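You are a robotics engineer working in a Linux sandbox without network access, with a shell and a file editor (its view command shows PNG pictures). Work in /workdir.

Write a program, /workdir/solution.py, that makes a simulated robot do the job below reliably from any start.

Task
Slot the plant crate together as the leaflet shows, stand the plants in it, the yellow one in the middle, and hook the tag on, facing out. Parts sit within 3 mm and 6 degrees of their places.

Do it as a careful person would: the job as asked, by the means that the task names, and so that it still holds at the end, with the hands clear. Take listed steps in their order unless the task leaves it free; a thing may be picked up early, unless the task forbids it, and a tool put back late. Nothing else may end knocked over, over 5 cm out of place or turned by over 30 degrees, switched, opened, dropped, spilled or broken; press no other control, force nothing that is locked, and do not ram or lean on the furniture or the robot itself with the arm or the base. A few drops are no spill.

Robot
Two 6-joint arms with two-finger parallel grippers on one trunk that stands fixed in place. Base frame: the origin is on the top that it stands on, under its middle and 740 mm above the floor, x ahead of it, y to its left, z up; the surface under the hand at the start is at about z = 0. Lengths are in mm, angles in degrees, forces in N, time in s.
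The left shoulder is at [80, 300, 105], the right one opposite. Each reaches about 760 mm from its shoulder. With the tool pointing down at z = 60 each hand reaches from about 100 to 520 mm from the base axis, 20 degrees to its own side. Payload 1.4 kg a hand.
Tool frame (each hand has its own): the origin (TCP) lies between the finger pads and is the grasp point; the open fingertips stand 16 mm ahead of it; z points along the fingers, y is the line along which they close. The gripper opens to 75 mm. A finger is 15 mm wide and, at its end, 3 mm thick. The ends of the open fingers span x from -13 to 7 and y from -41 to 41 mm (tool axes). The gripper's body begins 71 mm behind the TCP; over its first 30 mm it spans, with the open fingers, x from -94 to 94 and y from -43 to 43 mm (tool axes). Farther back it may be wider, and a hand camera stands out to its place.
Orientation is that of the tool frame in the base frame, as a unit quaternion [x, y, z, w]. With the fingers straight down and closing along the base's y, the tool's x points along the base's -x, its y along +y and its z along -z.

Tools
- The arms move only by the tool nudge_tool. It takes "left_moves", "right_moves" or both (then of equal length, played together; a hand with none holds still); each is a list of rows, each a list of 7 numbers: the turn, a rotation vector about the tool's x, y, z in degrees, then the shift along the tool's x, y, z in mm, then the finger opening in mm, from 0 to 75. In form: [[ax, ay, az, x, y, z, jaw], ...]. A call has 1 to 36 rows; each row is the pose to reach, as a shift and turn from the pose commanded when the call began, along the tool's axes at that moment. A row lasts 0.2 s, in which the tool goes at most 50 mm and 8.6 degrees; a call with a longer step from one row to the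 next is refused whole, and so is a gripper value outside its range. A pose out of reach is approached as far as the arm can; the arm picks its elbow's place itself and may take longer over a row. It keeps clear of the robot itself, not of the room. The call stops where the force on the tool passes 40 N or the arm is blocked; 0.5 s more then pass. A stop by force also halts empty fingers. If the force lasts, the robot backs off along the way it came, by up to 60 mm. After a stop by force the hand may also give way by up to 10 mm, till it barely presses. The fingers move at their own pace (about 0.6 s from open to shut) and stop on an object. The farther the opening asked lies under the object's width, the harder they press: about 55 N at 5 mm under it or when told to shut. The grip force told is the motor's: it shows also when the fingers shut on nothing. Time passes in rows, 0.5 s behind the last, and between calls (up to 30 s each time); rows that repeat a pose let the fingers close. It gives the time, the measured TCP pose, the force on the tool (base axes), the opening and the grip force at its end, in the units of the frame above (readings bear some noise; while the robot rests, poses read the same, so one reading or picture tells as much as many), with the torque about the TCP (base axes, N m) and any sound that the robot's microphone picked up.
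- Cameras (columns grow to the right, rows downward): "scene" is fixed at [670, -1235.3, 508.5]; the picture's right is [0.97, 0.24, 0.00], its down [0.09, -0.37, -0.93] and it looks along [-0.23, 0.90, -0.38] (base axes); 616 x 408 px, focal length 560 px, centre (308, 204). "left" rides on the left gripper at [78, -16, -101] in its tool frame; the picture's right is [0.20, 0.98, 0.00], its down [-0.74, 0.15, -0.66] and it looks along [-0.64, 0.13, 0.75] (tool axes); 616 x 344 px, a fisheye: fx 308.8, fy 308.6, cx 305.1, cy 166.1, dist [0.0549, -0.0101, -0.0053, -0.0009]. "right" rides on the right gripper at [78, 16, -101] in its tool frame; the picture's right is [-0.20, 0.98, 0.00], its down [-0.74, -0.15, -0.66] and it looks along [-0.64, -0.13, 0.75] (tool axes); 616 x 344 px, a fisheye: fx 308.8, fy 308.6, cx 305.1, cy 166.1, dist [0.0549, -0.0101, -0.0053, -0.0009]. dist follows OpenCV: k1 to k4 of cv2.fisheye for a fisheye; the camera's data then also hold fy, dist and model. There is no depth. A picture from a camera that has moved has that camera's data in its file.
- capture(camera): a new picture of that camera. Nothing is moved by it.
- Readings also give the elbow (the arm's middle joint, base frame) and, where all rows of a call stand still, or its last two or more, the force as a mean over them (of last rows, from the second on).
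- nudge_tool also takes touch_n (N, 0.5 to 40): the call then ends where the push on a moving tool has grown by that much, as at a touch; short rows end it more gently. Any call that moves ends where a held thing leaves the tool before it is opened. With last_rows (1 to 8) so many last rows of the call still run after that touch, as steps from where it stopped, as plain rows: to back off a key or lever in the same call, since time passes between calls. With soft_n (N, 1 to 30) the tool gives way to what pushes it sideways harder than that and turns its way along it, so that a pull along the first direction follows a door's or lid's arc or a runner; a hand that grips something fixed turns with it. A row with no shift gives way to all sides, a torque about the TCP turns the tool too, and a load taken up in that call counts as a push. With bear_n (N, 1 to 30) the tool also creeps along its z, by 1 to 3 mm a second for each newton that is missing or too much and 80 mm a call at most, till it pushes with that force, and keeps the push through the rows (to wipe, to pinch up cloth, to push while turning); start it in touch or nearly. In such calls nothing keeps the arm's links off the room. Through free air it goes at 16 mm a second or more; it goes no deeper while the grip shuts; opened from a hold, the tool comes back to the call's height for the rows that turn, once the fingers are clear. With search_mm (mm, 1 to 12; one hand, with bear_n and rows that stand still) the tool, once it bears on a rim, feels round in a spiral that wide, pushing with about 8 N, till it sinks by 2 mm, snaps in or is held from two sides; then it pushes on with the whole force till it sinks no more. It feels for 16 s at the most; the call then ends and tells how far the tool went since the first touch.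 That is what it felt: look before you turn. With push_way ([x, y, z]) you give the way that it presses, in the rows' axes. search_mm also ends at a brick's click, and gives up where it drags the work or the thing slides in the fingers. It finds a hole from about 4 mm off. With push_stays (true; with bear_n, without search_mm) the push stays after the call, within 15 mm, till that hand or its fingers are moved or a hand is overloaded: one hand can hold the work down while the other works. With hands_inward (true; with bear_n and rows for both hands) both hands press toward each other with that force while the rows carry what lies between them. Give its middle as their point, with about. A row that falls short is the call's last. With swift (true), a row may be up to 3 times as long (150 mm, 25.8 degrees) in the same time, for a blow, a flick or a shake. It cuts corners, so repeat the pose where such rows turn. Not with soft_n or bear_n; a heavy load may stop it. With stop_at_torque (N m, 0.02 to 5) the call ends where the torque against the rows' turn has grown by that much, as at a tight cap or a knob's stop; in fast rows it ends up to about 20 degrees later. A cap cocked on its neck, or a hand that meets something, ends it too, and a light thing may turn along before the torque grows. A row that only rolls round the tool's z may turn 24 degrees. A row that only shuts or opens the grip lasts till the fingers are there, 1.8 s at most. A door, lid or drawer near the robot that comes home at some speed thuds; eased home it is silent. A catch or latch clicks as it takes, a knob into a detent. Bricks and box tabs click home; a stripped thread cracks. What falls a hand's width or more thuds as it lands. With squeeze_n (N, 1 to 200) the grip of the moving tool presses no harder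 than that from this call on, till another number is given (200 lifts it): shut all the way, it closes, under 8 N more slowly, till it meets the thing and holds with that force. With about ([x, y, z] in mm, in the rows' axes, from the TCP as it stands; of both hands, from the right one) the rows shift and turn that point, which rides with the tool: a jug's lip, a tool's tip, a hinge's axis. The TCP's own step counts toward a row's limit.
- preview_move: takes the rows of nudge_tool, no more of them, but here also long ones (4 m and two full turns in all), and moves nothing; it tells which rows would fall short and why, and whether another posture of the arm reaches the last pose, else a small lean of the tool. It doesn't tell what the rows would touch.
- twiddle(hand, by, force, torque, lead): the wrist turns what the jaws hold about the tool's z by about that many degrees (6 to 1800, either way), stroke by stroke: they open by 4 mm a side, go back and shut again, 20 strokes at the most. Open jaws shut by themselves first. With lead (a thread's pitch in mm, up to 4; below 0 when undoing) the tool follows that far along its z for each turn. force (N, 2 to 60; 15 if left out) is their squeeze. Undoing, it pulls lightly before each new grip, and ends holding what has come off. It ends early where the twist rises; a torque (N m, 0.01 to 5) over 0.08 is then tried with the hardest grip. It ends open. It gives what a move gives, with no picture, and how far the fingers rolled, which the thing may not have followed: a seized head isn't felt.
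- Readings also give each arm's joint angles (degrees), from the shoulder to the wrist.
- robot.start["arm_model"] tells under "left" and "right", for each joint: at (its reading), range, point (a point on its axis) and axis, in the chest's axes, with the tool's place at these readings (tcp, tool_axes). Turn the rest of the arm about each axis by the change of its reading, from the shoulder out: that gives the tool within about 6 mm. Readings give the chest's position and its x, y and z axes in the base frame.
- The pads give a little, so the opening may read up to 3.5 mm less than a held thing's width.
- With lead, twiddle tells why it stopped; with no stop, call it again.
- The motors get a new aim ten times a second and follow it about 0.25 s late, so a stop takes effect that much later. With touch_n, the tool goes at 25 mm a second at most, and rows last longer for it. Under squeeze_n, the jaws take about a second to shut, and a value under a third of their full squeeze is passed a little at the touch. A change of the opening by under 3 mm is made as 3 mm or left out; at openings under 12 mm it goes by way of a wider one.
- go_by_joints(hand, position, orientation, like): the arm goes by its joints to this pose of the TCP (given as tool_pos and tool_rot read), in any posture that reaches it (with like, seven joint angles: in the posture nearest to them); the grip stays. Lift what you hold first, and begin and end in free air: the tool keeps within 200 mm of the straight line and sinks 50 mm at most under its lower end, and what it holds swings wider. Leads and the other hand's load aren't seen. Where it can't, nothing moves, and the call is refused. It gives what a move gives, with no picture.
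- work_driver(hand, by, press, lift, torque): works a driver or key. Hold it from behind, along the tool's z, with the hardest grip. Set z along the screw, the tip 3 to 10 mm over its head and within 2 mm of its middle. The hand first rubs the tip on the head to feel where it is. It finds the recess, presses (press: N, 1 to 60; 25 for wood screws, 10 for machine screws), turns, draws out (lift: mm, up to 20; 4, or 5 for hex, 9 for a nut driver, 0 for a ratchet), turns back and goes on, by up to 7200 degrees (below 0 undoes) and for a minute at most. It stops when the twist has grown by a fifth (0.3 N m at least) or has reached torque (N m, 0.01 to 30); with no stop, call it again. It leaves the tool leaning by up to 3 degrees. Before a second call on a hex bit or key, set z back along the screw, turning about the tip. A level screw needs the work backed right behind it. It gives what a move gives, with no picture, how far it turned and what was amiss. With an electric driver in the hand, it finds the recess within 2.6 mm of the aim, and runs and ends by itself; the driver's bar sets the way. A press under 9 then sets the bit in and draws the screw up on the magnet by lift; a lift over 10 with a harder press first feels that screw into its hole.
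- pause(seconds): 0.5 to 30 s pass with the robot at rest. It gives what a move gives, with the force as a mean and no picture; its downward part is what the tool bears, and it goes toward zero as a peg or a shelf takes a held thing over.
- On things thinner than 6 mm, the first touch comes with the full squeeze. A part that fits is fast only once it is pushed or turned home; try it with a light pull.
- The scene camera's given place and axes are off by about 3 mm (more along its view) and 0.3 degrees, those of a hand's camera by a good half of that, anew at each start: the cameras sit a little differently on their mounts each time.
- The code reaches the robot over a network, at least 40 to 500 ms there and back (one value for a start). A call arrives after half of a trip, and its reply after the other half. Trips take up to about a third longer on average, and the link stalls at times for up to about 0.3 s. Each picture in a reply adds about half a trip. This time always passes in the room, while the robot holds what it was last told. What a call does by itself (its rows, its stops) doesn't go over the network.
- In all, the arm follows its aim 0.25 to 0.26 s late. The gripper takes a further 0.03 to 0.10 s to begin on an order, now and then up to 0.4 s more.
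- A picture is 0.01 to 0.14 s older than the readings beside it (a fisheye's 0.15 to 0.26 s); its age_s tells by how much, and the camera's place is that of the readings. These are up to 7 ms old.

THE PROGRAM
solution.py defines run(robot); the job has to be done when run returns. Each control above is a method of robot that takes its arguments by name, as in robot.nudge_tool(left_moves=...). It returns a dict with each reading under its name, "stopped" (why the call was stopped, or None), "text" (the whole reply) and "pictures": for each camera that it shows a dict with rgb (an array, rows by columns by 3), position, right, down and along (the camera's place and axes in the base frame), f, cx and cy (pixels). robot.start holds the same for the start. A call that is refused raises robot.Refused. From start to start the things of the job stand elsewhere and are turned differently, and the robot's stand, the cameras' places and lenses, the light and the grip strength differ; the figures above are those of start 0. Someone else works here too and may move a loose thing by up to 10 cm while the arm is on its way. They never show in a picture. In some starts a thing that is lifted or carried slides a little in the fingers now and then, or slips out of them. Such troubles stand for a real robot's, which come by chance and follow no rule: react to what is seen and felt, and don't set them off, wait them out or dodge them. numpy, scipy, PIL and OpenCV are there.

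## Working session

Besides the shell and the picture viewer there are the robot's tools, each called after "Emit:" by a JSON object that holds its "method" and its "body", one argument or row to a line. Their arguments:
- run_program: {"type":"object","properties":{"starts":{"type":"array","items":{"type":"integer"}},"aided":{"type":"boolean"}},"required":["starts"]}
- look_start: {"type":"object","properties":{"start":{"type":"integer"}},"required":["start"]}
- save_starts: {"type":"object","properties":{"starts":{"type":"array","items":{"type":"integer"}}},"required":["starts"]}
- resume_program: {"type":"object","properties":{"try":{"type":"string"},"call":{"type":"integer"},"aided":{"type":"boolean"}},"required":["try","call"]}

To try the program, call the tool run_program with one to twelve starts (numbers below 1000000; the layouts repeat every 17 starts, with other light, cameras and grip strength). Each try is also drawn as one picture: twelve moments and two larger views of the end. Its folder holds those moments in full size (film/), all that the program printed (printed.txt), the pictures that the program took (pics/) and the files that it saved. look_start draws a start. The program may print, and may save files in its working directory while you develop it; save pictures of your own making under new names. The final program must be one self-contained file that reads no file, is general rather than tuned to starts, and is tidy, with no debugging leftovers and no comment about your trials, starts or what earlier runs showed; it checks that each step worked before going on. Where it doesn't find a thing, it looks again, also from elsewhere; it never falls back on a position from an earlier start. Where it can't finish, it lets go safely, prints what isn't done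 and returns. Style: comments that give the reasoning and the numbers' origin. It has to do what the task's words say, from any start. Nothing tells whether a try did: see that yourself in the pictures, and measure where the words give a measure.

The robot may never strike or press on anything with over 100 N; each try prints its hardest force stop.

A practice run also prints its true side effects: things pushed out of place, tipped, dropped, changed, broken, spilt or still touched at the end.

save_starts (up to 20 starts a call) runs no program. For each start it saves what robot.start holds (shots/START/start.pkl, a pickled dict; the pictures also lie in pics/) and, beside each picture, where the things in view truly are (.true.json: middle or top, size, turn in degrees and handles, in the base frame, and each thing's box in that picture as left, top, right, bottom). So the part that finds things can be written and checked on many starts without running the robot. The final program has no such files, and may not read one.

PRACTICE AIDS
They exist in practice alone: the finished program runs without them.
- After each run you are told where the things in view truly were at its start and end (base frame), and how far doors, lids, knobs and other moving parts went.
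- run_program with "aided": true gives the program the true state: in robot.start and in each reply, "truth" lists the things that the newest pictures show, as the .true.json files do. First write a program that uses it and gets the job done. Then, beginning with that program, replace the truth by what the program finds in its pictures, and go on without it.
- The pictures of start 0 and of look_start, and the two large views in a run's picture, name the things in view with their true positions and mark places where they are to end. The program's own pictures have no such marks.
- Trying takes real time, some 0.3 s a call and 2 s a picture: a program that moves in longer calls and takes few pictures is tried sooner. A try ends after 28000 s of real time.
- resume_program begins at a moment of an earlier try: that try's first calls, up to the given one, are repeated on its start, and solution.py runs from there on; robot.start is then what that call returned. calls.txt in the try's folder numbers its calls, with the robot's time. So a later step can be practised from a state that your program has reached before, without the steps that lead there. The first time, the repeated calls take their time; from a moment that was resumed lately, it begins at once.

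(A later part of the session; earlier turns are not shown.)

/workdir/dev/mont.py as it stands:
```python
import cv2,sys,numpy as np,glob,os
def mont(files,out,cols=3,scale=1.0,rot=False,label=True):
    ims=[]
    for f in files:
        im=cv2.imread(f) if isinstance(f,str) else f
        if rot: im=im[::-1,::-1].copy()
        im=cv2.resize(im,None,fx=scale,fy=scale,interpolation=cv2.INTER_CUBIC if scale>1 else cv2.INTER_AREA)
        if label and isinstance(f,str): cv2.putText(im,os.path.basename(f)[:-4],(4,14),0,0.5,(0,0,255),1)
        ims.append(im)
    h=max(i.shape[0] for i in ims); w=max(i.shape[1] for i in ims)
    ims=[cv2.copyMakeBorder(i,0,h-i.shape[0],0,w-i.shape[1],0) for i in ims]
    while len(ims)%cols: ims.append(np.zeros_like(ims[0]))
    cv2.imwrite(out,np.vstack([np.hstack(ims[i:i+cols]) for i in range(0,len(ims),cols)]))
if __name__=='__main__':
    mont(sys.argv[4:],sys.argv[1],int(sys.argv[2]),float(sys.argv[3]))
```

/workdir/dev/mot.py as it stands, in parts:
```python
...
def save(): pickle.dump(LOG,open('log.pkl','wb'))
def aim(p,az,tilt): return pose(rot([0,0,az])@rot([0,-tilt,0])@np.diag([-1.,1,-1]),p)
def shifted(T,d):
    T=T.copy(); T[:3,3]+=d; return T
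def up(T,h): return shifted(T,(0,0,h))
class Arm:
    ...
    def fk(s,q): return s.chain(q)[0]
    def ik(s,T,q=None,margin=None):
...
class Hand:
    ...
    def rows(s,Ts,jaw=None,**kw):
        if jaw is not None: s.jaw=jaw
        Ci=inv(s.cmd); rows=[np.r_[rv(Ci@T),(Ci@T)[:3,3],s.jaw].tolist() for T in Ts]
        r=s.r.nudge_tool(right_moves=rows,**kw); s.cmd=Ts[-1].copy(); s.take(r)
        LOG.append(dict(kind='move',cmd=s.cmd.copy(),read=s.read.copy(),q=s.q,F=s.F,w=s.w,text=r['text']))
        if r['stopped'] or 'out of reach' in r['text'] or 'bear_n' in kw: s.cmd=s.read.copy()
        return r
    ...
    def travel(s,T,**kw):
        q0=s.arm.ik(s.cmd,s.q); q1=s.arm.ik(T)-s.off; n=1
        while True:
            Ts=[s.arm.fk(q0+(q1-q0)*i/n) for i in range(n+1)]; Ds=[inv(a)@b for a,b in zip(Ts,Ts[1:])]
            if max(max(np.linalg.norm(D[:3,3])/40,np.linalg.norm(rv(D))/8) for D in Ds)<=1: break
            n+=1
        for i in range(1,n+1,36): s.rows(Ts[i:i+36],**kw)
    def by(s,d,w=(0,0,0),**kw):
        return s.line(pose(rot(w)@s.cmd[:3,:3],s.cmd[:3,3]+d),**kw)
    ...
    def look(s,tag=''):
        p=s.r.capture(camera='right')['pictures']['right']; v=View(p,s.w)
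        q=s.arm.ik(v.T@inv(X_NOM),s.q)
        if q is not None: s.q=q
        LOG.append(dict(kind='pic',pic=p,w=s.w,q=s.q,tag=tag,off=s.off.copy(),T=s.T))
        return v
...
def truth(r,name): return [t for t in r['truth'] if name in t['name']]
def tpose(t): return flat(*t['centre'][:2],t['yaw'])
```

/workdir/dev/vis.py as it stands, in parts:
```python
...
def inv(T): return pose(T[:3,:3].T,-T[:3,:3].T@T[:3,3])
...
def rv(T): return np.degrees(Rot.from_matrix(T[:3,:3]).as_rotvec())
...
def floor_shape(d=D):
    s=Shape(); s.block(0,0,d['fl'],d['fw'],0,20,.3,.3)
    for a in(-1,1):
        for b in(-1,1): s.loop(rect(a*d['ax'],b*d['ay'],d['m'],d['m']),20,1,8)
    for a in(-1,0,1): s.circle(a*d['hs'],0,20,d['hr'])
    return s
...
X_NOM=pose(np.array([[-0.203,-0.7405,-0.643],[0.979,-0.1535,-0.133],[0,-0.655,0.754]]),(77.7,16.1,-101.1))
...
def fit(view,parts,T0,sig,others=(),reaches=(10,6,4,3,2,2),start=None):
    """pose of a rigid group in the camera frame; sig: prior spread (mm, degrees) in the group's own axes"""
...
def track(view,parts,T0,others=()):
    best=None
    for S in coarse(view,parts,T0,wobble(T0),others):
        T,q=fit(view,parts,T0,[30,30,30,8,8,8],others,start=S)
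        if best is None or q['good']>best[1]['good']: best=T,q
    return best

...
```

```bash
cd /workdir; head -62 runs/006_start0/printed.txt | cut -c1-160
```

```text
q0 [-32.07  15.21  99.75  45.05  89.29  -1.94]
0.1 [ 0.02  0.25 -0.06  0.25  0.07  0.25] [-0.03  0.09  0.05  0.15  0.11  0.14] [ 1.6 -0.7  1.3]
0.2 [0.16 0.17 0.08 0.25 0.34 0.2 ] [0.07 0.09 0.15 0.25 0.31 0.14] [ 0.3 -0.9 -0.1]
0.3 [0.09 0.08 0.35 0.34 0.23 0.51] [0.07 0.09 0.25 0.45 0.31 0.44] [ 1.  -1.5  0. ]
0.4 [0.37 0.23 0.4  0.85 0.76 0.68] [0.27 0.19 0.45 0.85 0.61 0.64] [ 2.3 -2.4  1.5]
0.5 [0.45 0.18 0.58 0.68 1.05 1.04] [0.37 0.19 0.45 0.85 1.01 1.04] [ 0.3 -0.8  0.8]
0.6 [0.48 0.31 0.39 1.1  1.05 1.08] [0.47 0.19 0.45 1.05 1.01 1.04] [ 2.6 -1.9  1.5]
0.7 [0.51 0.41 0.55 1.4  1.23 1.16] [0.47 0.39 0.55 1.45 1.21 1.04] [ 5.  -2.6  1.1]
0.8 [0.58 0.47 0.62 1.4  1.19 1.37] [0.57 0.49 0.65 1.45 1.21 1.34] [ 0.5 -0.9  1.3]
0.9 [0.73 0.67 0.74 1.61 1.5  1.46] [0.67 0.59 0.75 1.55 1.51 1.34] [-1.  -0.8  0.6]
1.0 [0.72 0.85 0.82 1.91 1.7  1.76] [0.77 0.89 0.75 1.95 1.81 1.74] [ 3.1 -1.5  1.6]
0.9 [0.75 0.88 0.8  1.89 1.71 1.78] [0.77 0.89 0.75 1.95 1.81 1.74] [-1.7  0.7 -0.6]
0.8 [0.77 0.98 0.68 1.96 1.6  1.82] [0.67 0.89 0.75 1.85 1.51 1.74] [-0.8 -0.5  0.6]
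0.7 [0.6  0.94 0.69 1.48 1.63 1.53] [0.47 0.89 0.75 1.45 1.51 1.44] [-3.6  2.3 -0.4]
0.6 [0.75 0.87 0.56 1.34 1.55 1.47] [0.77 0.79 0.65 1.35 1.61 1.44] [ 2.5 -2.4 -1.1]
0.5 [0.51 0.66 0.6  0.87 1.15 1.06] [0.57 0.59 0.75 0.85 1.21 1.04] [ 3.  -1.5  0. ]
0.4 [0.61 0.65 0.51 0.95 1.29 1.14] [0.57 0.59 0.65 0.95 1.21 1.04] [-2.1  1.8 -4. ]
0.3 [0.47 0.47 0.61 0.42 0.77 0.64] [0.47 0.49 0.65 0.45 0.81 0.64] [-0.6  1.1 -1.9]
0.2 [0.52 0.47 0.35 0.52 0.88 0.8 ] [0.47 0.49 0.35 0.65 0.81 0.64] [-1.6  1.8 -2.3]
0.1 [0.23 0.29 0.29 0.36 0.55 0.57] [0.17 0.29 0.35 0.35 0.51 0.64] [ 0.5  0.3 -0.7]
0.0 [0.19 0.3  0.18 0.18 0.15 0.15] [0.17 0.19 0.35 0.05 0.11 0.14] [ 4.8 -2.9  1.6]
-0.1 [ 0.01  0.29 -0.11  0.12  0.12  0.12] [-0.03  0.19 -0.05  0.15  0.11  0.04] [-0.5  1.7 -1.3]
-0.2 [-0.12  0.12  0.04 -0.53 -0.16 -0.18] [-0.13  0.19 -0.05 -0.35 -0.29 -0.26] [-3.3  2.5 -1.5]
-0.3 [-0.31 -0.   -0.36 -0.59 -0.7  -0.6 ] [-0.33 -0.01 -0.35 -0.65 -0.69 -0.66] [ 5.  -2.   1.5]
-0.4 [-0.3  -0.07 -0.43 -0.61 -0.62 -0.58] [-0.33 -0.11 -0.35 -0.65 -0.59 -0.66] [ 1.2 -1.2 -0.3]
-0.5 [-0.41 -0.4  -0.4  -0.98 -0.86 -0.61] [-0.43 -0.41 -0.35 -0.95 -0.89 -0.66] [ 2.4 -1.3  0.8]
-0.6 [-0.41 -0.39 -0.45 -0.93 -0.95 -1.07] [-0.43 -0.41 -0.35 -0.95 -0.99 -1.16] [ 0.6  0.3 -0.5]
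-0.7 [-0.57 -0.53 -0.35 -1.3  -1.23 -1.03] [-0.63 -0.51 -0.45 -1.15 -1.19 -1.06] [ 1.   0.4 -0.5]
-0.8 [-0.71 -0.53 -0.62 -1.3  -1.56 -1.46] [-0.73 -0.51 -0.65 -1.25 -1.69 -1.56] [ 2.1 -1.5 -1.3]
-0.9 [-0.82 -0.81 -0.84 -1.77 -1.66 -1.47] [-0.83 -0.81 -0.75 -1.85 -1.59 -1.56] [ 2.1 -0.8  0.2]
-1.0 [-0.81 -0.79 -0.9  -1.82 -1.78 -1.92] [-0.83 -0.81 -0.75 -1.95 -1.79 -1.96] [ 0.5  1.  -0.3]
-0.9 [-0.76 -0.78 -0.99 -1.68 -1.62 -1.9 ] [-0.83 -0.81 -0.85 -1.75 -1.69 -1.96] [-0.1  0.1 -0.7]
-0.8 [-0.82 -0.77 -1.   -1.65 -1.7  -1.69] [-0.83 -0.81 -0.85 -1.75 -1.69 -1.76] [ 1.4 -1.4  0.9]
-0.7 [-0.77 -0.77 -0.79 -1.38 -1.61 -1.47] [-0.83 -0.71 -0.85 -1.35 -1.59 -1.46] [ 1.5 -0.8  0.8]
-0.6 [-0.65 -0.67 -0.72 -1.37 -1.41 -1.51] [-0.63 -0.71 -0.65 -1.35 -1.39 -1.46] [-0.6  0.3 -0.3]
-0.5 [-0.64 -0.71 -0.49 -1.29 -1.35 -1.06] [-0.63 -0.71 -0.45 -1.25 -1.39 -1.16] [-1.4 -0.1 -0.4]
-0.4 [-0.49 -0.46 -0.46 -0.7  -0.99 -0.81] [-0.53 -0.51 -0.35 -0.75 -0.99 -0.86] [-2.8  0.9 -1.4]
-0.3 [-0.49 -0.47 -0.47 -0.67 -0.99 -0.81] [-0.53 -0.51 -0.35 -0.85 -0.99 -0.86] [ 0.9 -1.2  0.8]
-0.2 [-0.42 -0.33 -0.22 -0.58 -0.87 -0.42] [-0.43 -0.41 -0.15 -0.55 -0.79 -0.46] [ 1.2 -2.4  1.1]
-0.1 [-0.25 -0.39  0.19 -0.69 -0.52 -0.44] [-0.23 -0.41  0.25 -0.75 -0.49 -0.46] [-3.   0.5 -1.2]
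-0.0 [-0.25 -0.25  0.09 -0.39 -0.4  -0.38] [-0.23 -0.31  0.25 -0.45 -0.39 -0.46] [-0.7  0.5 -0.7]
pause [-0.25 -0.25  0.09 -0.39 -0.4  -0.38] [ 380.7 -501.4   71.4]
pause [-0.25 -0.25  0.09 -0.39 -0.4  -0.38] [ 380.7 -501.4   71.4]
pause [-0.25 -0.25  0.09 -0.39 -0.4  -0.38] [ 380.7 -501.4   71.4]
cmd z 29.0 lag [-0.3 -1.4  3.1] z 32.1 [-0.11 -0.24  0.21] F [-0.2 -0.9  0.5] None
cmd z 26.0 lag [-0.6 -1.2  2.6] z 28.6 [-0.08 -0.13  0.2 ] F [-0.2 -0.2  0.9] None
cmd z 23.0 lag [ 0.4 -1.3  2.5] z 25.5 [-0.08 -0.13  0.2 ] F [ 0.8 -0.6  1.8] None
cmd z 20.0 lag [ 0.  -1.2  3.1] z 23.1 [-0.08 -0.13  0.2 ] F [-0.5  0.8  0.7] None
cmd z 17.0 lag [ 0.1 -1.   3.3] z 20.3 [-0.08 -0.13  0.2 ] F [-0.6 -0.8  0. ] None
cmd z 14.0 lag [ 0.1 -1.2  5.6] z 19.6 [-0.11 -0.24  0.21] F [ 0.4 -1.1  3.1] None
cmd z 11.0 lag [ 0.2 -1.2  8.5] z 19.5 [-0.11 -0.24  0.21] F [-0.7 -0.9  4.6] None
cmd z 8.0 lag [ 0.1 -1.3 11.3] z 19.3 [-0.11 -0.24  0.21] F [ 0.3 -1.2  7.6] None
cmd z 5.0 lag [ 0.1 -1.3 14.1] z 19.1 [-0.11 -0.24  0.21] F [ 1.  -1.2  8.9] None
cmd z 2.0 lag [ 0.1 -1.  16.7] z 18.7 [-0.25 -0.32  0.19] F [ 0.3 -1.2 11.2] None
cmd z -1.0 lag [ 0.2 -0.9 19.5] z 18.5 [-0.39 -0.4   0.18] F [-0.7  0.2 12.4] None
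cmd z -4.0 lag [-0.1 -1.1 22.4] z 18.4 [-0.54 -0.47  0.28] F [-0.6  0.1 13.7] None
cmd z -7.0 lag [-0.1 -1.  25.2] z 18.2 [-0.61 -0.71  0.26] F [-1.   0.5 14.6] None
cmd z -10.0 lag [-0.4 -1.4 28.3] z 18.3 [-0.88 -0.87  0.23] F [-2.4  0.9 16.6] None
cmd z -13.0 lag [-0.3 -1.4 31.1] z 18.1 [-0.88 -0.87  0.23] F [-3.1  1.8 17.2] None
cmd z -10.0 lag [-0.5 -1.5 28.3] z 18.3 [-0.88 -0.87  0.23] F [-2.4  2.  15.8] None
cmd z -7.0 lag [-0.5 -1.6 25.4] z 18.4 [-0.88 -0.87  0.23] F [-3.6  2.5 14.2] None
cmd z -4.0 lag [-0.4 -1.4 22.6] z 18.6 [-0.88 -0.87  0.23] F [-4.4  2.6 12.5] None
```

```bash
cd /workdir; cat > solution.py <<'E'
import sys; sys.path.insert(0,'/workdir/dev')
from mot import *
np.set_printoptions(precision=2)
def run(robot):
    try: main(robot)
    finally: save()
def main(robot):
    H=Hand(robot); A=H.arm
    W=tpose(truth(robot.start,'floor')[0]); parts=[(floor_shape(),np.eye(4))]
    H.travel(aim([330,-330,150],0,20))
    T=W@aim([-20,0,70],0,12); H.travel(T); c0=H.cmd.copy()
    v=H.look(); C,q=track(v,parts,inv(H.T@H.X)@W); W=H.T@H.X@C; print(q['n'],q['good'])
    def show(tag):
        nonlocal C
        rd=H.read.copy(); v=H.look(); C,q=fit(v,parts,C,[30,30,30,8,8,8]); V=W@inv(C)@inv(H.X); P=v.T@inv(X_NOM)
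        print(tag,'cmd',H.cmd[:3,3]-c0[:3,3],'read',rd[:3,3]-c0[:3,3],'cam',P[:3,3]-c0[:3,3],'vis',V[:3,3]-c0[:3,3],'rot read',rv(rd@inv(c0)),'vis',rv(V@inv(c0)))
    for i in range(3): show('same')
    for i in range(5): H.by([0,0,0]); show('zero')
    for d in [.4]*10+[-.4]*12: H.by([0,d,0]); show('y')
    for d in [.4]*10+[-.4]*12: H.by([d,0,0]); show('x')
    for d in [-1.5]*8+[1.5]*8: H.by([0,0,d]); show('z')
E
```

```text
(no output)
```

Emit:
{"method": "run_program", "body": {
  "starts": [0],
  "aided": true
}}

```text
start 0: the program ran to its end; ended at 92 s after 136 calls; force stops 0; side effects: none; picture: runs/007_start0/film.png
truly, at the start (base frame, mm): crate floor middle [467.0, -282.0, 10.0], turned -39.0 degrees; grooved corner post middle [91.0, -97.0, 44.0], turned -41.0 degrees; grooved corner post middle [130.0, -131.0, 44.0], turned 49.0 degrees; grooved corner post middle [169.0, -165.0, 44.0], turned 49.0 degrees; grooved corner post middle [209.0, -199.0, 44.0], turned -41.0 degrees; long slat middle [301.0, 26.0, 33.0], turned -41.0 degrees; long slat middle [261.0, -19.0, 33.0], turned -41.0 degrees; end slat middle [165.0, -42.0, 33.0], turned -41.0 degrees; end slat middle [253.0, -118.0, 33.0], turned -41.0 degrees; pink dwarf dianthus middle [603.0, -474.0, 54.0], turned 44.0 degrees; yellow dwarf dianthus middle [700.0, -548.0, 54.0], turned 114.0 degrees; pink dwarf dianthus middle [710.0, -442.0, 54.0], turned -176.0 degrees; chalk tag middle [579.0, -580.0, 34.0], turned -46.0 degrees; plant crate leaflet middle [563.0, 4.0, 133.0], turned -45.0 degrees; crate timber board middle [222.0, -65.0, 10.0], turned -41.0 degrees
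truly, at the end (base frame, mm): crate floor middle [467.0, -282.0, 10.0], turned -39.0 degrees; grooved corner post middle [91.0, -97.0, 44.0], turned -41.0 degrees; grooved corner post middle [130.0, -131.0, 44.0], turned 49.0 degrees; grooved corner post middle [169.0, -165.0, 44.0], turned 49.0 degrees; grooved corner post middle [209.0, -199.0, 44.0], turned -41.0 degrees; long slat middle [301.0, 26.0, 33.0], turned -41.0 degrees; long slat middle [261.0, -19.0, 33.0], turned -41.0 degrees; end slat middle [165.0, -42.0, 33.0], turned -41.0 degrees; end slat middle [253.0, -118.0, 33.0], turned -41.0 degrees; pink dwarf dianthus middle [603.0, -474.0, 54.0], turned 44.0 degrees; yellow dwarf dianthus middle [700.0, -548.0, 54.0], turned 114.0 degrees; pink dwarf dianthus middle [710.0, -442.0, 54.0], turned -176.0 degrees; chalk tag middle [579.0, -580.0, 34.0], turned -46.0 degrees; plant crate leaflet middle [563.0, 4.0, 133.0], turned -45.0 degrees; crate timber board middle [222.0, -65.0, 10.0], turned -41.0 degrees; crate plant board middle [652.0, -511.0, 24.0], turned -46.0 degrees
 0.22 0.16]
x cmd [-0.8 -0.8 -0. ] read [-0.16 -0.39 -1.4 ] cam [ 0.47 -0.01 -1.36] vis [ 0.54  1.13 -1.59] rot read [0.09 0.28 0.01] vis [0.08 0.23 0.15]
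z cmd [-0.8 -0.8 -1.5] read [-0.06 -0.69 -2.1 ] cam [ 0.55 -0.02 -1.87] vis [ 0.55  1.15 -2.22] rot read [0.09 0.28 0.01] vis [0.07 0.19 0.17]
z cmd [-0.8 -0.8 -3. ] read [-0.96 -0.39 -4.8 ] cam [-0.23 -0.51 -4.43] vis [-0.3   1.21 -4.73] rot read [0.09 0.28 0.01] vis [0.08 0.27 0.17]
z cmd [-0.8 -0.8 -4.5] read [-1.36 -0.49 -5.8 ] cam [-0.49  0.09 -5.61] vis [-0.42  1.25 -5.89] rot read [0.04 0.18 0.12] vis [0.04 0.3  0.18]
z cmd [-0.8 -0.8 -6. ] read [-0.96 -0.59 -6.3 ] cam [-0.07 -0.23 -6.1 ] vis [ 0.03  1.22 -6.46] rot read [0.16 0.14 0.02] vis [0.06 0.18 0.17]
z cmd [-0.8 -0.8 -7.5] read [-0.36 -0.49 -7.4 ] cam [ 0.31 -0.31 -7.48] vis [ 0.35  1.33 -7.61] rot read [0.11 0.03 0.13] vis [0.06 0.02 0.18]
z cmd [-0.8 -0.8 -9. ] read [-0.36 -0.49 -8.5 ] cam [-0.08 -0.11 -9.17] vis [ 0.44  1.29 -8.8 ] rot read [ 0.08 -0.08  0.03] vis [ 0.11 -0.06  0.18]
z cmd [ -0.8  -0.8 -10.5] read [-0.46  0.21 -9.9 ] cam [ 0.46 -0.29 -9.77] vis [ 0.47  1.36 -9.97] rot read [ 0.07 -0.07  0.14] vis [ 0.07 -0.05  0.17]
z cmd [ -0.8  -0.8 -12. ] read [ -0.96  -0.69 -12.  ] cam [ -0.12  -0.28 -11.84] vis [ -0.06   1.36 -12.1 ] rot read [0.12 0.03 0.03] vis [0.07 0.01 0.19]
z cmd [ -0.8  -0.8 -10.5] read [ -1.06  -0.99 -11.9 ] cam [ -0.19  -0.62 -11.76] vis [ -0.15   1.3  -12.1 ] rot read [0.12 0.03 0.03] vis [ 0.09 -0.01  0.2 ]
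z cmd [-0.8 -0.8 -9. ] read [ -1.56  -0.59 -11.6 ] cam [ -0.62  -0.52 -11.67] vis [ -0.59   1.29 -12.  ] rot read [0.01 0.07 0.01] vis [0.07 0.16 0.16]
z cmd [-0.8 -0.8 -7.5] read [-0.86 -0.89 -9.6 ] cam [-0.15 -0.44 -9.5 ] vis [-0.02  1.23 -9.81] rot read [0.01 0.07 0.01] vis [0.07 0.04 0.2 ]
z cmd [-0.8 -0.8 -6. ] read [-1.26 -0.69 -9.2 ] cam [-0.66 -0.2  -9.12] vis [-0.47  1.18 -9.4 ] rot read [0.15 0.14 0.13] vis [0.06 0.14 0.22]
z cmd [-0.8 -0.8 -4.5] read [-1.96 -1.29 -8.1 ] cam [-0.84 -0.2  -6.96] vis [-1.17  1.05 -8.46] rot read [ 0.02  0.43 -0.01] vis [0.05 0.36 0.2 ]
z cmd [-0.8 -0.8 -3. ] read [-1.66 -0.49 -5.6 ] cam [-0.91 -0.15 -5.87] vis [-0.7   1.01 -6.1 ] rot read [0.08 0.29 0.11] vis [0.04 0.35 0.21]
z cmd [-0.8 -0.8 -1.5] read [-1.36  0.11 -4.4 ] cam [-0.59 -0.21 -4.79] vis [-0.66  0.93 -4.84] rot read [0.08 0.29 0.11] vis [0.07 0.31 0.21]
z cmd [-0.8 -0.8 -0. ] read [-1.66 -1.59 -3.1 ] cam [-1.03 -0.22 -3.31] vis [-0.84  0.81 -3.57] rot read [ 0.02  0.43 -0.01] vis [0.1  0.35 0.2 ]
```

```bash
cd /workdir; head -54 runs/007_start0/printed.txt | sed 's/rot read.*vis/ rv/' | cut -c1-150
```

```text
249.5 1.0
same cmd [0. 0. 0.] read [-1.86 -1.99  1.8 ] cam [-1.04 -0.88  2.  ] vis [-1.   -1.15  1.96]  rv [ 0.09 -0.16 -0.11]
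same cmd [0. 0. 0.] read [-1.86 -1.99  1.8 ] cam [-1.04 -0.88  2.  ] vis [-1.   -1.14  1.98]  rv [ 0.09 -0.17 -0.1 ]
same cmd [0. 0. 0.] read [-1.86 -1.99  1.8 ] cam [-1.04 -0.88  2.  ] vis [-0.98 -1.14  1.99]  rv [ 0.09 -0.17 -0.1 ]
zero cmd [0. 0. 0.] read [-1.86 -0.99  2.1 ] cam [-1.03 -0.87  2.  ] vis [-0.94 -1.1   1.99]  rv [ 0.08 -0.17 -0.09]
zero cmd [0. 0. 0.] read [-1.86 -0.99  2.1 ] cam [-1.02 -0.87  2.01] vis [-0.92 -1.09  1.97]  rv [ 0.08 -0.18 -0.06]
zero cmd [0. 0. 0.] read [-1.76 -0.99  2.1 ] cam [-0.91 -0.76  2.01] vis [-0.85 -1.02  2.01]  rv [ 0.07 -0.16 -0.07]
zero cmd [0. 0. 0.] read [-1.76 -0.99  2.1 ] cam [-0.9  -0.77  2.02] vis [-0.85 -1.02  2.03]  rv [ 0.09 -0.18 -0.07]
zero cmd [0. 0. 0.] read [-1.76 -0.99  2.1 ] cam [-0.9  -0.76  2.02] vis [-0.83 -1.02  2.06]  rv [ 0.11 -0.19 -0.06]
y cmd [-0.   0.4 -0. ] read [-1.76 -0.89  2.2 ] cam [-0.89 -0.76  2.13] vis [-0.78 -0.98  2.04]  rv [ 0.09 -0.18 -0.05]
y cmd [-0.   0.8 -0. ] read [-0.56 -0.49  1.8 ] cam [ 0.18 -0.4   1.83] vis [ 0.22 -0.63  1.63]  rv [ 0.09 -0.17 -0.05]
y cmd [-0.   1.2 -0. ] read [-0.56 -0.39  1.5 ] cam [ 0.16 -0.29  1.7 ] vis [ 0.24 -0.58  1.53]  rv [ 0.08 -0.17 -0.05]
y cmd [-0.   1.6  0. ] read [-0.56 -0.39  1.6 ] cam [ 0.17 -0.29  1.71] vis [ 0.28 -0.54  1.54]  rv [ 0.09 -0.17 -0.05]
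y cmd [-0.  2.  0.] read [-0.56  0.81  1.6 ] cam [0.16 1.19 1.51] vis [0.31 0.76 1.61]  rv [ 0.09 -0.18  0.02]
y cmd [-0.   2.4  0. ] read [-0.56  0.81  1.6 ] cam [0.26 1.2  1.51] vis [0.33 0.79 1.63]  rv [ 0.11 -0.2   0.04]
y cmd [-0.   2.8  0. ] read [-0.46  1.11  1.5 ] cam [0.25 1.39 1.51] vis [0.37 0.87 1.59]  rv [ 0.12 -0.2   0.03]
y cmd [-0.   3.2  0. ] read [-0.46  1.11  1.5 ] cam [0.26 1.4  1.51] vis [0.37 0.93 1.64]  rv [ 0.13 -0.22  0.04]
y cmd [-0.   3.6 -0. ] read [-0.66  2.41  1.5 ] cam [0.41 2.86 1.69] vis [0.4  2.28 1.7 ]  rv [ 0.16 -0.26  0.08]
y cmd [-0.  4. -0.] read [-0.66  2.41  1.5 ] cam [0.41 2.86 1.69] vis [0.45 2.33 1.7 ]  rv [ 0.14 -0.25  0.09]
y cmd [-0.   3.6 -0. ] read [-0.56  2.41  1.5 ] cam [0.43 2.86 1.7 ] vis [0.45 2.35 1.72]  rv [ 0.16 -0.28  0.08]
y cmd [-0.   3.2 -0. ] read [-0.56  2.11  1.6 ] cam [0.49 2.63 1.7 ] vis [0.48 2.36 1.7 ]  rv [ 0.15 -0.28  0.08]
y cmd [-0.   2.8 -0. ] read [-0.56  2.11  1.5 ] cam [0.49 2.63 1.7 ] vis [0.53 2.42 1.7 ]  rv [ 0.13 -0.25  0.07]
y cmd [-0.   2.4 -0. ] read [-0.56  2.11  1.5 ] cam [0.49 2.63 1.7 ] vis [0.54 2.4  1.68]  rv [ 0.14 -0.26  0.07]
y cmd [-0.  2. -0.] read [-0.56  2.01  1.5 ] cam [0.47 2.41 1.7 ] vis [0.55 2.41 1.68]  rv [ 0.14 -0.26  0.07]
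y cmd [-0.   1.6 -0. ] read [-0.26  1.21  1.6 ] cam [0.39 1.81 1.72] vis [0.55 2.41 1.69]  rv [ 0.14 -0.27  0.09]
y cmd [-0.   1.2 -0. ] read [-0.26  1.21  1.6 ] cam [0.39 1.81 1.72] vis [0.55 2.41 1.68]  rv [ 0.14 -0.28  0.09]
y cmd [-0.   0.8 -0. ] read [-0.16  0.81  1.6 ] cam [0.46 1.38 1.73] vis [0.53 2.38 1.71]  rv [ 0.15 -0.28  0.12]
y cmd [-0.   0.4 -0. ] read [-0.16  0.81  1.6 ] cam [0.46 1.38 1.73] vis [0.55 2.35 1.69]  rv [ 0.14 -0.28  0.12]
y cmd [-0.  0. -0.] read [-0.06  0.61  1.6 ] cam [0.65 1.26 1.54] vis [0.53 2.25 1.63]  rv [ 0.14 -0.29  0.17]
y cmd [-0.  -0.4 -0. ] read [-0.06  0.71  1.6 ] cam [0.64 1.26 1.53] vis [0.57 2.26 1.67]  rv [ 0.14 -0.28  0.15]
y cmd [-0.  -0.8 -0. ] read [-0.06  0.71  1.7 ] cam [0.83 0.31 1.66] vis [0.53 1.68 1.66]  rv [ 0.08 -0.24  0.2 ]
x cmd [ 0.4 -0.8 -0. ] read [-0.06  0.01  1.7 ] cam [0.82 0.32 1.65] vis [0.59 1.65 1.65]  rv [ 0.07 -0.22  0.18]
x cmd [ 0.8 -0.8 -0. ] read [-0.06  0.01  1.7 ] cam [0.82 0.31 1.65] vis [0.58 1.62 1.66]  rv [ 0.08 -0.23  0.18]
x cmd [ 1.2 -0.8 -0. ] read [ 0.24 -0.09  1.2 ] cam [1.13 0.2  1.09] vis [0.77 1.55 1.12]  rv [ 0.13 -0.21  0.19]
x cmd [ 1.6 -0.8 -0. ] read [ 0.24 -0.29  0.9 ] cam [1.23 0.2  1.09] vis [0.81 1.53 1.15]  rv [ 0.13 -0.22  0.18]
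x cmd [ 2.  -0.8 -0. ] read [1.74 0.01 0.6 ] cam [2.49 0.59 0.84] vis [2.4  1.61 0.81]  rv [ 0.1  -0.24  0.18]
x cmd [ 2.4 -0.8 -0. ] read [ 2.24 -0.19  0.4 ] cam [2.98 0.48 0.64] vis [2.96 1.65 0.55]  rv [ 0.1  -0.23  0.19]
x cmd [ 2.8 -0.8 -0. ] read [ 2.24 -0.19  0.5 ] cam [3.09 0.57 0.67] vis [3.02 1.62 0.57]  rv [ 0.1  -0.24  0.18]
x cmd [ 3.2 -0.8 -0. ] read [ 2.94 -0.09  0.1 ] cam [3.57 0.56 0.25] vis [3.55 1.57 0.18]  rv [ 0.12 -0.25  0.16]
x cmd [ 3.6 -0.8 -0. ] read [ 2.94 -0.09  0.2 ] cam [3.58 0.48 0.05] vis [3.59 1.56 0.2 ]  rv [ 0.11 -0.25  0.15]
x cmd [ 4.  -0.8 -0. ] read [ 3.44 -0.09 -0.2 ] cam [ 4.05  0.47 -0.27] vis [ 4.12  1.56 -0.2 ]  rv [ 0.11 -0.22  0.13]
x cmd [ 3.6 -0.8 -0. ] read [ 3.64  0.01 -0.2 ] cam [ 4.06  0.47 -0.26] vis [ 4.17  1.54 -0.17]  rv [ 0.11 -0.21  0.13]
x cmd [ 3.2 -0.8 -0. ] read [ 3.54 -0.09 -0.1 ] cam [ 4.01  0.36 -0.19] vis [ 4.01  1.52 -0.12]  rv [ 0.12 -0.2   0.14]
x cmd [ 2.8 -0.8 -0. ] read [3.54 0.41 0.1 ] cam [ 3.97  0.59 -0.17] vis [ 4.03  1.49 -0.12]  rv [ 0.11 -0.19  0.13]
x cmd [ 2.4 -0.8 -0. ] read [ 3.44 -0.19 -0.1 ] cam [ 3.96  0.28 -0.17] vis [ 3.94  1.41 -0.13]  rv [ 0.13 -0.22  0.17]
x cmd [ 2.  -0.8 -0. ] read [ 3.44 -0.19 -0.1 ] cam [ 3.95  0.28 -0.18] vis [ 3.96  1.39 -0.16]  rv [ 0.11 -0.2   0.18]
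x cmd [ 1.6 -0.8 -0. ] read [ 2.24 -0.19 -1.1 ] cam [ 2.93  0.18 -1.03] vis [ 2.88  1.4  -1.17]  rv [0.08 0.1  0.2 ]
x cmd [ 1.2 -0.8 -0. ] read [ 2.14 -0.19 -1.2 ] cam [ 2.92  0.17 -1.03] vis [ 2.82  1.37 -1.15]  rv [0.09 0.08 0.2 ]
x cmd [ 0.8 -0.8 -0. ] read [ 2.14 -0.29 -1.2 ] cam [ 2.82  0.07 -1.04] vis [ 2.77  1.37 -1.14]  rv [0.09 0.08 0.21]
x cmd [ 0.4 -0.8 -0. ] read [ 0.44 -0.69 -1.5 ] cam [ 1.28  0.08 -1.22] vis [ 1.16  1.27 -1.58]  rv [0.08 0.24 0.18]
x cmd [-0.  -0.8 -0. ] read [ 0.44 -0.39 -1.5 ] cam [ 1.31  0.08 -1.2 ] vis [ 1.18  1.23 -1.59]  rv [0.08 0.24 0.18]
x cmd [-0.4 -0.8 -0. ] read [-0.16 -0.29 -1.6 ] cam [ 0.57 -0.02 -1.36] vis [ 0.58  1.11 -1.59]  rv [0.1  0.22 0.16]
x cmd [-0.8 -0.8 -0. ] read [-0.16 -0.39 -1.4 ] cam [ 0.47 -0.01 -1.36] vis [ 0.54  1.13 -1.59]  rv [0.08 0.23 0.15]
z cmd [-0.8 -0.8 -1.5] read [-0.06 -0.69 -2.1 ] cam [ 0.55 -0.02 -1.87] vis [ 0.55  1.15 -2.22]  rv [0.07 0.19 0.17]
```

```bash
cd /workdir; cat > solution.py <<'E'
import sys; sys.path.insert(0,'/workdir/dev')
from mot import *
np.set_printoptions(precision=2)
def run(robot):
    try: main(robot)
    finally: save()
def main(robot):
    H=Hand(robot); A=H.arm; rng=np.random.default_rng(1)
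    W=tpose(truth(robot.start,'floor')[0]); parts=[(floor_shape(),np.eye(4))]
    H.travel(aim([330,-330,150],0,20))
    T=W@aim([-20,0,70],0,15); H.travel(T); c0=H.cmd.copy()
    v=H.look(); C,q=track(v,parts,inv(H.T@H.X)@W); W=H.T@H.X@C; print(q['n'],q['good'])
    def meas():
        nonlocal C
        v=H.look(); C,q=fit(v,parts,C,[30,30,30,8,8,8]); V=W@inv(C)@inv(H.X)
        return np.r_[V[:3,3]-H.cmd[:3,3],rv(V@inv(H.cmd))]
    def at(T,h,k):
        return A.fk(A.ik(up(T,h),H.q)+k*np.array([.9,0,0,0,1.5,1.5]))
    def at2(T,h,k):
        return A.fk(A.ik(up(T,h),H.q)+k*np.array([.9,-.7,.7,1.5,1.5,1.5]))
    shapes={'a':lambda T:[at(T,h,0) for h in(12,12,12,8,4,0)],
      'b':lambda T:[at(T,h,k) for h,k in((12,0),(14,1),(14,1),(14,1),(12,0),(8,0),(4,0),(0,0))],
      'c':lambda T:[at(T,h,k) for h,k in((12,0),(14,1),(14,1),(14,1),(14,0),(14,0),(14,0),(0,0))],
      'd':lambda T:[at2(T,h,k) for h,k in((12,0),(14,1),(14,1),(14,1),(12,0),(6,0),(0,0))],
      'e':lambda T:[at(T,h,k) for h,k in((12,0),(14,1),(14,1),(14,1),(12,.66),(10,.33),(8,0),(6,0),(4,0),(2,0),(0,0))]}
    for name,f in shapes.items():
        E=[]
        for i in range(9):
            H.rows(f(shifted(c0,rng.uniform(-1.5,1.5,3)*[1,1,2]))); E.append(meas())
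        E=np.array(E[1:]); print(name,'mean',E.mean(0),'sd',E.std(0,ddof=1))
E
```

```text
(no output)
```

Emit:
{"method": "run_program", "body": {
  "starts": [0,3,7],
  "aided": true
}}

```text
start 0: the program ran to its end; ended at 128 s after 93 calls; force stops 0; side effects: none; picture: runs/008_start0/film.png
truly, at the start (base frame, mm): crate floor middle [467.0, -282.0, 10.0], turned -39.0 degrees; grooved corner post middle [91.0, -97.0, 44.0], turned -41.0 degrees; grooved corner post middle [130.0, -131.0, 44.0], turned 49.0 degrees; grooved corner post middle [169.0, -165.0, 44.0], turned 49.0 degrees; grooved corner post middle [209.0, -199.0, 44.0], turned -41.0 degrees; long slat middle [301.0, 26.0, 33.0], turned -41.0 degrees; long slat middle [261.0, -19.0, 33.0], turned -41.0 degrees; end slat middle [165.0, -42.0, 33.0], turned -41.0 degrees; end slat middle [253.0, -118.0, 33.0], turned -41.0 degrees; pink dwarf dianthus middle [603.0, -474.0, 54.0], turned 44.0 degrees; yellow dwarf dianthus middle [700.0, -548.0, 54.0], turned 114.0 degrees; pink dwarf dianthus middle [710.0, -442.0, 54.0], turned -176.0 degrees; chalk tag middle [579.0, -580.0, 34.0], turned -46.0 degrees; plant crate leaflet middle [563.0, 4.0, 133.0], turned -45.0 degrees; crate timber board middle [222.0, -65.0, 10.0], turned -41.0 degrees
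truly, at the end (base frame, mm): crate floor middle [467.0, -282.0, 10.0], turned -39.0 degrees; grooved corner post middle [91.0, -97.0, 44.0], turned -41.0 degrees; grooved corner post middle [130.0, -131.0, 44.0], turned 49.0 degrees; grooved corner post middle [169.0, -165.0, 44.0], turned 49.0 degrees; grooved corner post middle [209.0, -199.0, 44.0], turned -41.0 degrees; long slat middle [301.0, 26.0, 33.0], turned -41.0 degrees; long slat middle [261.0, -19.0, 33.0], turned -41.0 degrees; end slat middle [165.0, -42.0, 33.0], turned -41.0 degrees; end slat middle [253.0, -118.0, 33.0], turned -41.0 degrees; pink dwarf dianthus middle [603.0, -474.0, 54.0], turned 44.0 degrees; yellow dwarf dianthus middle [700.0, -548.0, 54.0], turned 114.0 degrees; pink dwarf dianthus middle [710.0, -442.0, 54.0], turned -176.0 degrees; chalk tag middle [579.0, -580.0, 34.0], turned -46.0 degrees; plant crate leaflet middle [563.0, 4.0, 133.0], turned -45.0 degrees; crate timber board middle [222.0, -65.0, 10.0], turned -41.0 degrees; crate plant board middle [652.0, -511.0, 24.0], turned -46.0 degrees
246.39999999999998 1.0
a mean [ 1.45  1.54  2.87  0.25 -0.39  0.11] sd [0.28 0.72 0.98 0.04 0.15 0.05]
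b mean [ 1.56  2.78  3.9  -0.19 -0.59  0.37] sd [0.46 1.03 1.08 0.2  0.44 0.29]
c mean [ 1.57  2.59  3.27 -0.15 -0.46  0.17] sd [0.52 0.28 1.1  0.16 0.23 0.11]
d mean [ 1.33  2.48  3.77 -0.1  -0.46  0.33] sd [0.48 0.28 0.75 0.09 0.13 0.09]
e mean [ 1.09  1.94  2.61 -0.23 -0.4   0.14] sd [0.33 0.26 0.85 0.14 0.16 0.12]

start 3: the program ran to its end; ended at 122 s after 93 calls; force stops 0; side effects: none; picture: runs/008_start3/film.png
truly, at the start (base frame, mm): crate floor middle [451.0, -292.0, 10.0], turned -34.0 degrees; grooved corner post middle [96.0, -86.0, 44.0], turned -48.0 degrees; grooved corner post middle [130.0, -125.0, 44.0], turned 42.0 degrees; grooved corner post middle [165.0, -164.0, 44.0], turned 42.0 degrees; grooved corner post middle [200.0, -203.0, 44.0], turned -48.0 degrees; long slat middle [320.0, 8.0, 33.0], turned -48.0 degrees; long slat middle [275.0, -32.0, 33.0], turned -48.0 degrees; end slat middle [176.0, -41.0, 33.0], turned -48.0 degrees; end slat middle [253.0, -128.0, 33.0], turned -48.0 degrees; pink dwarf dianthus middle [596.0, -471.0, 54.0], turned 49.0 degrees; yellow dwarf dianthus middle [700.0, -534.0, 54.0], turned 119.0 degrees; pink dwarf dianthus middle [699.0, -428.0, 54.0], turned -171.0 degrees; chalk tag middle [583.0, -579.0, 34.0], turned -41.0 degrees; crate timber board middle [230.0, -71.0, 10.0], turned -48.0 degrees; plant crate leaflet middle [677.0, -95.0, 133.0], turned -40.0 degrees; crate plant board middle [648.0, -503.0, 24.0], turned -41.0 degrees
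truly, at the end (base frame, mm): crate floor middle [451.0, -292.0, 10.0], turned -34.0 degrees; grooved corner post middle [96.0, -86.0, 44.0], turned -48.0 degrees; grooved corner post middle [130.0, -125.0, 44.0], turned 42.0 degrees; grooved corner post middle [165.0, -164.0, 44.0], turned 42.0 degrees; grooved corner post middle [200.0, -203.0, 44.0], turned -48.0 degrees; long slat middle [320.0, 8.0, 33.0], turned -48.0 degrees; long slat middle [275.0, -32.0, 33.0], turned -48.0 degrees; end slat middle [176.0, -41.0, 33.0], turned -48.0 degrees; end slat middle [253.0, -128.0, 33.0], turned -48.0 degrees; pink dwarf dianthus middle [596.0, -471.0, 54.0], turned 49.0 degrees; yellow dwarf dianthus middle [700.0, -534.0, 54.0], turned 119.0 degrees; pink dwarf dianthus middle [699.0, -428.0, 54.0], turned -171.0 degrees; chalk tag middle [583.0, -579.0, 34.0], turned -41.0 degrees; plant crate leaflet middle [677.0, -95.0, 133.0], turned -40.0 degrees; crate timber board middle [230.0, -71.0, 10.0], turned -48.0 degrees; crate plant board middle [648.0, -503.0, 24.0], turned -41.0 degrees
238.1 0.991180176396472
a mean [ 0.57  0.97  2.65 -0.13 -0.14  0.06] sd [0.58 0.72 0.93 0.02 0.18 0.04]
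b mean [ 0.12  2.39  2.91 -0.17  0.05 -0.07] sd [0.69 1.04 1.45 0.24 0.73 0.46]
c mean [ 0.37  1.88  3.19 -0.21 -0.34  0.07] sd [0.45 0.57 0.8  0.08 0.17 0.16]
d mean [ 0.6   2.22  4.18 -0.22 -0.4   0.13] sd [0.35 0.35 0.6  0.11 0.1  0.12]
e mean [ 0.13  1.46  2.97 -0.29 -0.29 -0.03] sd [0.37 0.25 0.65 0.1  0.11 0.08]

start 7: the program ran to its end; ended at 151 s after 93 calls; force stops 0; side effects: none; picture: runs/008_start7/film.png
truly, at the start (base frame, mm): crate floor middle [465.0, -273.0, 10.0], turned -54.0 degrees; grooved corner post middle [109.0, -107.0, 44.0], turned -44.0 degrees; grooved corner post middle [147.0, -143.0, 44.0], turned 46.0 degrees; grooved corner post middle [184.0, -179.0, 44.0], turned 46.0 degrees; grooved corner post middle [222.0, -215.0, 44.0], turned -44.0 degrees; long slat middle [324.0, 6.0, 33.0], turned -44.0 degrees; long slat middle [283.0, -38.0, 33.0], turned -44.0 degrees; end slat middle [186.0, -55.0, 33.0], turned -44.0 degrees; end slat middle [269.0, -136.0, 33.0], turned -44.0 degrees; pink dwarf dianthus middle [620.0, -456.0, 54.0], turned 56.0 degrees; yellow dwarf dianthus middle [731.0, -506.0, 54.0], turned 126.0 degrees; pink dwarf dianthus middle [717.0, -400.0, 54.0], turned -164.0 degrees; chalk tag middle [620.0, -564.0, 34.0], turned -34.0 degrees; crate timber board middle [241.0, -81.0, 10.0], turned -44.0 degrees; plant crate leaflet middle [585.0, -13.0, 133.0], turned -50.0 degrees; crate plant board middle [675.0, -481.0, 24.0], turned -34.0 degrees
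truly, at the end (base frame, mm): crate floor middle [390.0, -338.0, 10.0], turned -57.0 degrees; grooved corner post middle [109.0, -107.0, 44.0], turned -44.0 degrees; grooved corner post middle [147.0, -143.0, 44.0], turned 46.0 degrees; grooved corner post middle [184.0, -179.0, 44.0], turned 46.0 degrees; grooved corner post middle [222.0, -215.0, 44.0], turned -44.0 degrees; long slat middle [324.0, 6.0, 33.0], turned -44.0 degrees; long slat middle [283.0, -38.0, 33.0], turned -44.0 degrees; end slat middle [186.0, -55.0, 33.0], turned -44.0 degrees; end slat middle [269.0, -136.0, 33.0], turned -44.0 degrees; pink dwarf dianthus middle [620.0, -456.0, 54.0], turned 56.0 degrees; yellow dwarf dianthus middle [731.0, -506.0, 54.0], turned 126.0 degrees; pink dwarf dianthus middle [717.0, -400.0, 54.0], turned -164.0 degrees; chalk tag middle [620.0, -564.0, 34.0], turned -34.0 degrees; plant crate leaflet middle [585.0, -13.0, 133.0], turned -50.0 degrees; crate timber board middle [241.0, -81.0, 10.0], turned -44.0 degrees; crate plant board middle [675.0, -481.0, 24.0], turned -34.0 degrees
268.5 0.23649906890130354
a mean [-9.11 -4.96 -4.69 -3.39 -3.29  1.41] sd [0.93 2.9  3.   1.56 0.44 0.3 ]
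b mean [ -8.22 -15.29 -18.51  -7.08  -5.44   2.32] sd [1.11 1.49 3.06 1.46 1.07 0.52]
c mean [-9.24 -8.45 -6.54 -2.97 -3.13  0.03] sd [1.62 2.26 3.26 1.03 0.54 0.66]
d mean [-11.95 -13.14  -7.51  -3.69  -6.13  -2.92] sd [1.29 5.79 5.44 1.66 1.1  1.14]
e mean [-10.99 -24.14 -21.84 -10.16  -5.57  -3.3 ] sd [1.14 1.9  2.76 1.88 1.31 0.67]
```

```bash
cd /workdir; cat dev/ba.py; cat > dev/t3.py <<'E'
import sys; sys.path.insert(0,'/workdir/dev')
import pickle, numpy as np, cv2
from mont import mont
L=pickle.load(open('runs/005_start0/log.pkl','rb'))
P=[e for e in L if e['kind']=='pic']
print([(i,p['tag']) for i,p in enumerate(P)])
def crop(i,x,y,w,h,K): return cv2.resize(P[i]['pic']['rgb'][::-1,::-1,::-1][y:y+h,x:x+w].copy(),None,fx=K,fy=K,interpolation=cv2.INTER_CUBIC)
mont([crop(3,230,225,130,119,4),crop(4,235,255,130,89,4),crop(2,265,180,100,125,4),crop(13,210,190,130,130,4),crop(15,210,190,130,130,4),crop(17,210,190,130,130,4)],'v/a.png',3,1)
E
python3 dev/t3.py
```

```text
import sys; sys.path.insert(0,'/workdir/dev')
from vis import *; import pickle,time; from mont import mont
np.set_printoptions(precision=2,suppress=True,linewidth=200)
def bundle(views,Ts,mk,d,keys,rounds=((4,3),(4,3),(3,2),(3,2),(2,2),(2,2),(2,2))):
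    for reach in rounds:
        parts=mk(d); dp=[]
        for k in keys:
            for eps in(.003,-.003):
                e=dict(d); e[k]+=eps; p2=mk(e)
                if all(len(a[0].pts)==len(b[0].pts) for a,b in zip(parts,p2)): break
            dp.append((p2,eps))
        H=np.eye(len(keys))*.05; g=np.zeros(len(keys)); res=[]
        for i,v in enumerate(views):
            Ts[i],q=fit(v,parts,Ts[i],[30]*3+[8]*3,reaches=reach); T=Ts[i]; res.append(q)
            L=gather(parts,q['who'],q['loc'])[0]; P=app(T,L); u=v.px(P); n=q['nrm']; r=((q['aim']-u)*n).sum(1)
            G=np.stack([((v.px(P+T[:3,a]*.1)-u)*n).sum(1)*10 for a in range(3)],1); J=np.c_[G,np.cross(L,G)*np.pi/180]
            K=np.stack([((gather(p2,q['who'],q['loc'])[0]-L)*G).sum(1)/eps for p2,eps in dp],1)
            w=np.clip((q['st']-1)/5,0,1)/(1+(r/(.4*reach[0]))**2)**2
            A=(J*w[:,None]).T@J+np.eye(6)*1e-3; K2=K-J@np.linalg.solve(A,(J*w[:,None]).T@K)
            H+=(K2*w[:,None]).T@K2; g+=(K2*w[:,None]).T@r
        x=np.linalg.solve(H,g)
        for k,a in zip(keys,x): d[k]+=a
    print({k:(round(float(d[k]),2),round(float(s),2)) for k,s in zip(keys,np.sqrt(np.diag(np.linalg.inv(H))))}, np.array([q['good'] for q in res]))
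    return res
if __name__=='__main__':
    L=pickle.load(open('runs/004_start0/log.pkl','rb'))
    ps=[l for l in L if l['kind']=='pic' and l['cam']=='right']
    W={'floor':flat(467,-282,-39),'rack':flat(222,-65,-41)}
    d=dict(D); d.update(rl=204,rw=33,he=46,hw=21,hl=126,gd=6.3,m=14)
    outs=[]
    for g,sel,mk,keys in[('floor',ps[:8],lambda d:[(floor_shape(d),np.eye(4))],['ax','ay','m','hs','hr','fw']),('rack',ps[8:19],rack_parts,['go','gw','gd','pw','rw','rl','hl','he','hw','hz','st','sh','ll','le'])]:
        vs=[View(l['pic'],l['w']) for l in sel]; Ts=[track(v,mk(d),inv(v.T)@W[g])[0] for v in vs]
        res=bundle(vs,Ts,mk,d,keys)
        outs+=[draw(v,[q],2)[:460,150:1100] for v,q in zip(vs,res)]
    mont([outs[i] for i in(1,5,10,13)],'v/a.png',2)
[(0, 'pots'), (1, 'pots'), (2, 'pots'), (3, 'pots'), (4, 'pots'), (5, 'pots'), (6, ''), (7, ''), (8, 'pre'), (9, 'at'), (10, 'grip'), (11, 'held'), (12, 'over'), (13, 'over'), (14, 'over'), (15, 'over'), (16, 'over'), (17, 'over'), (18, 'over'), (19, 'over'), (20, 'over'), (21, 'over'), (22, 'over'), (23, 'over'), (24, 'over'), (25, 'done'), (26, 'pre'), (27, 'at'), (28, 'grip'), (29, 'held'), (30, 'over'), (31, 'over'), (32, 'over'), (33, 'over'), (34, 'over'), (35, 'over'), (36, 'over'), (37, 'over'), (38, 'over'), (39, 'over'), (40, 'done')]
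```

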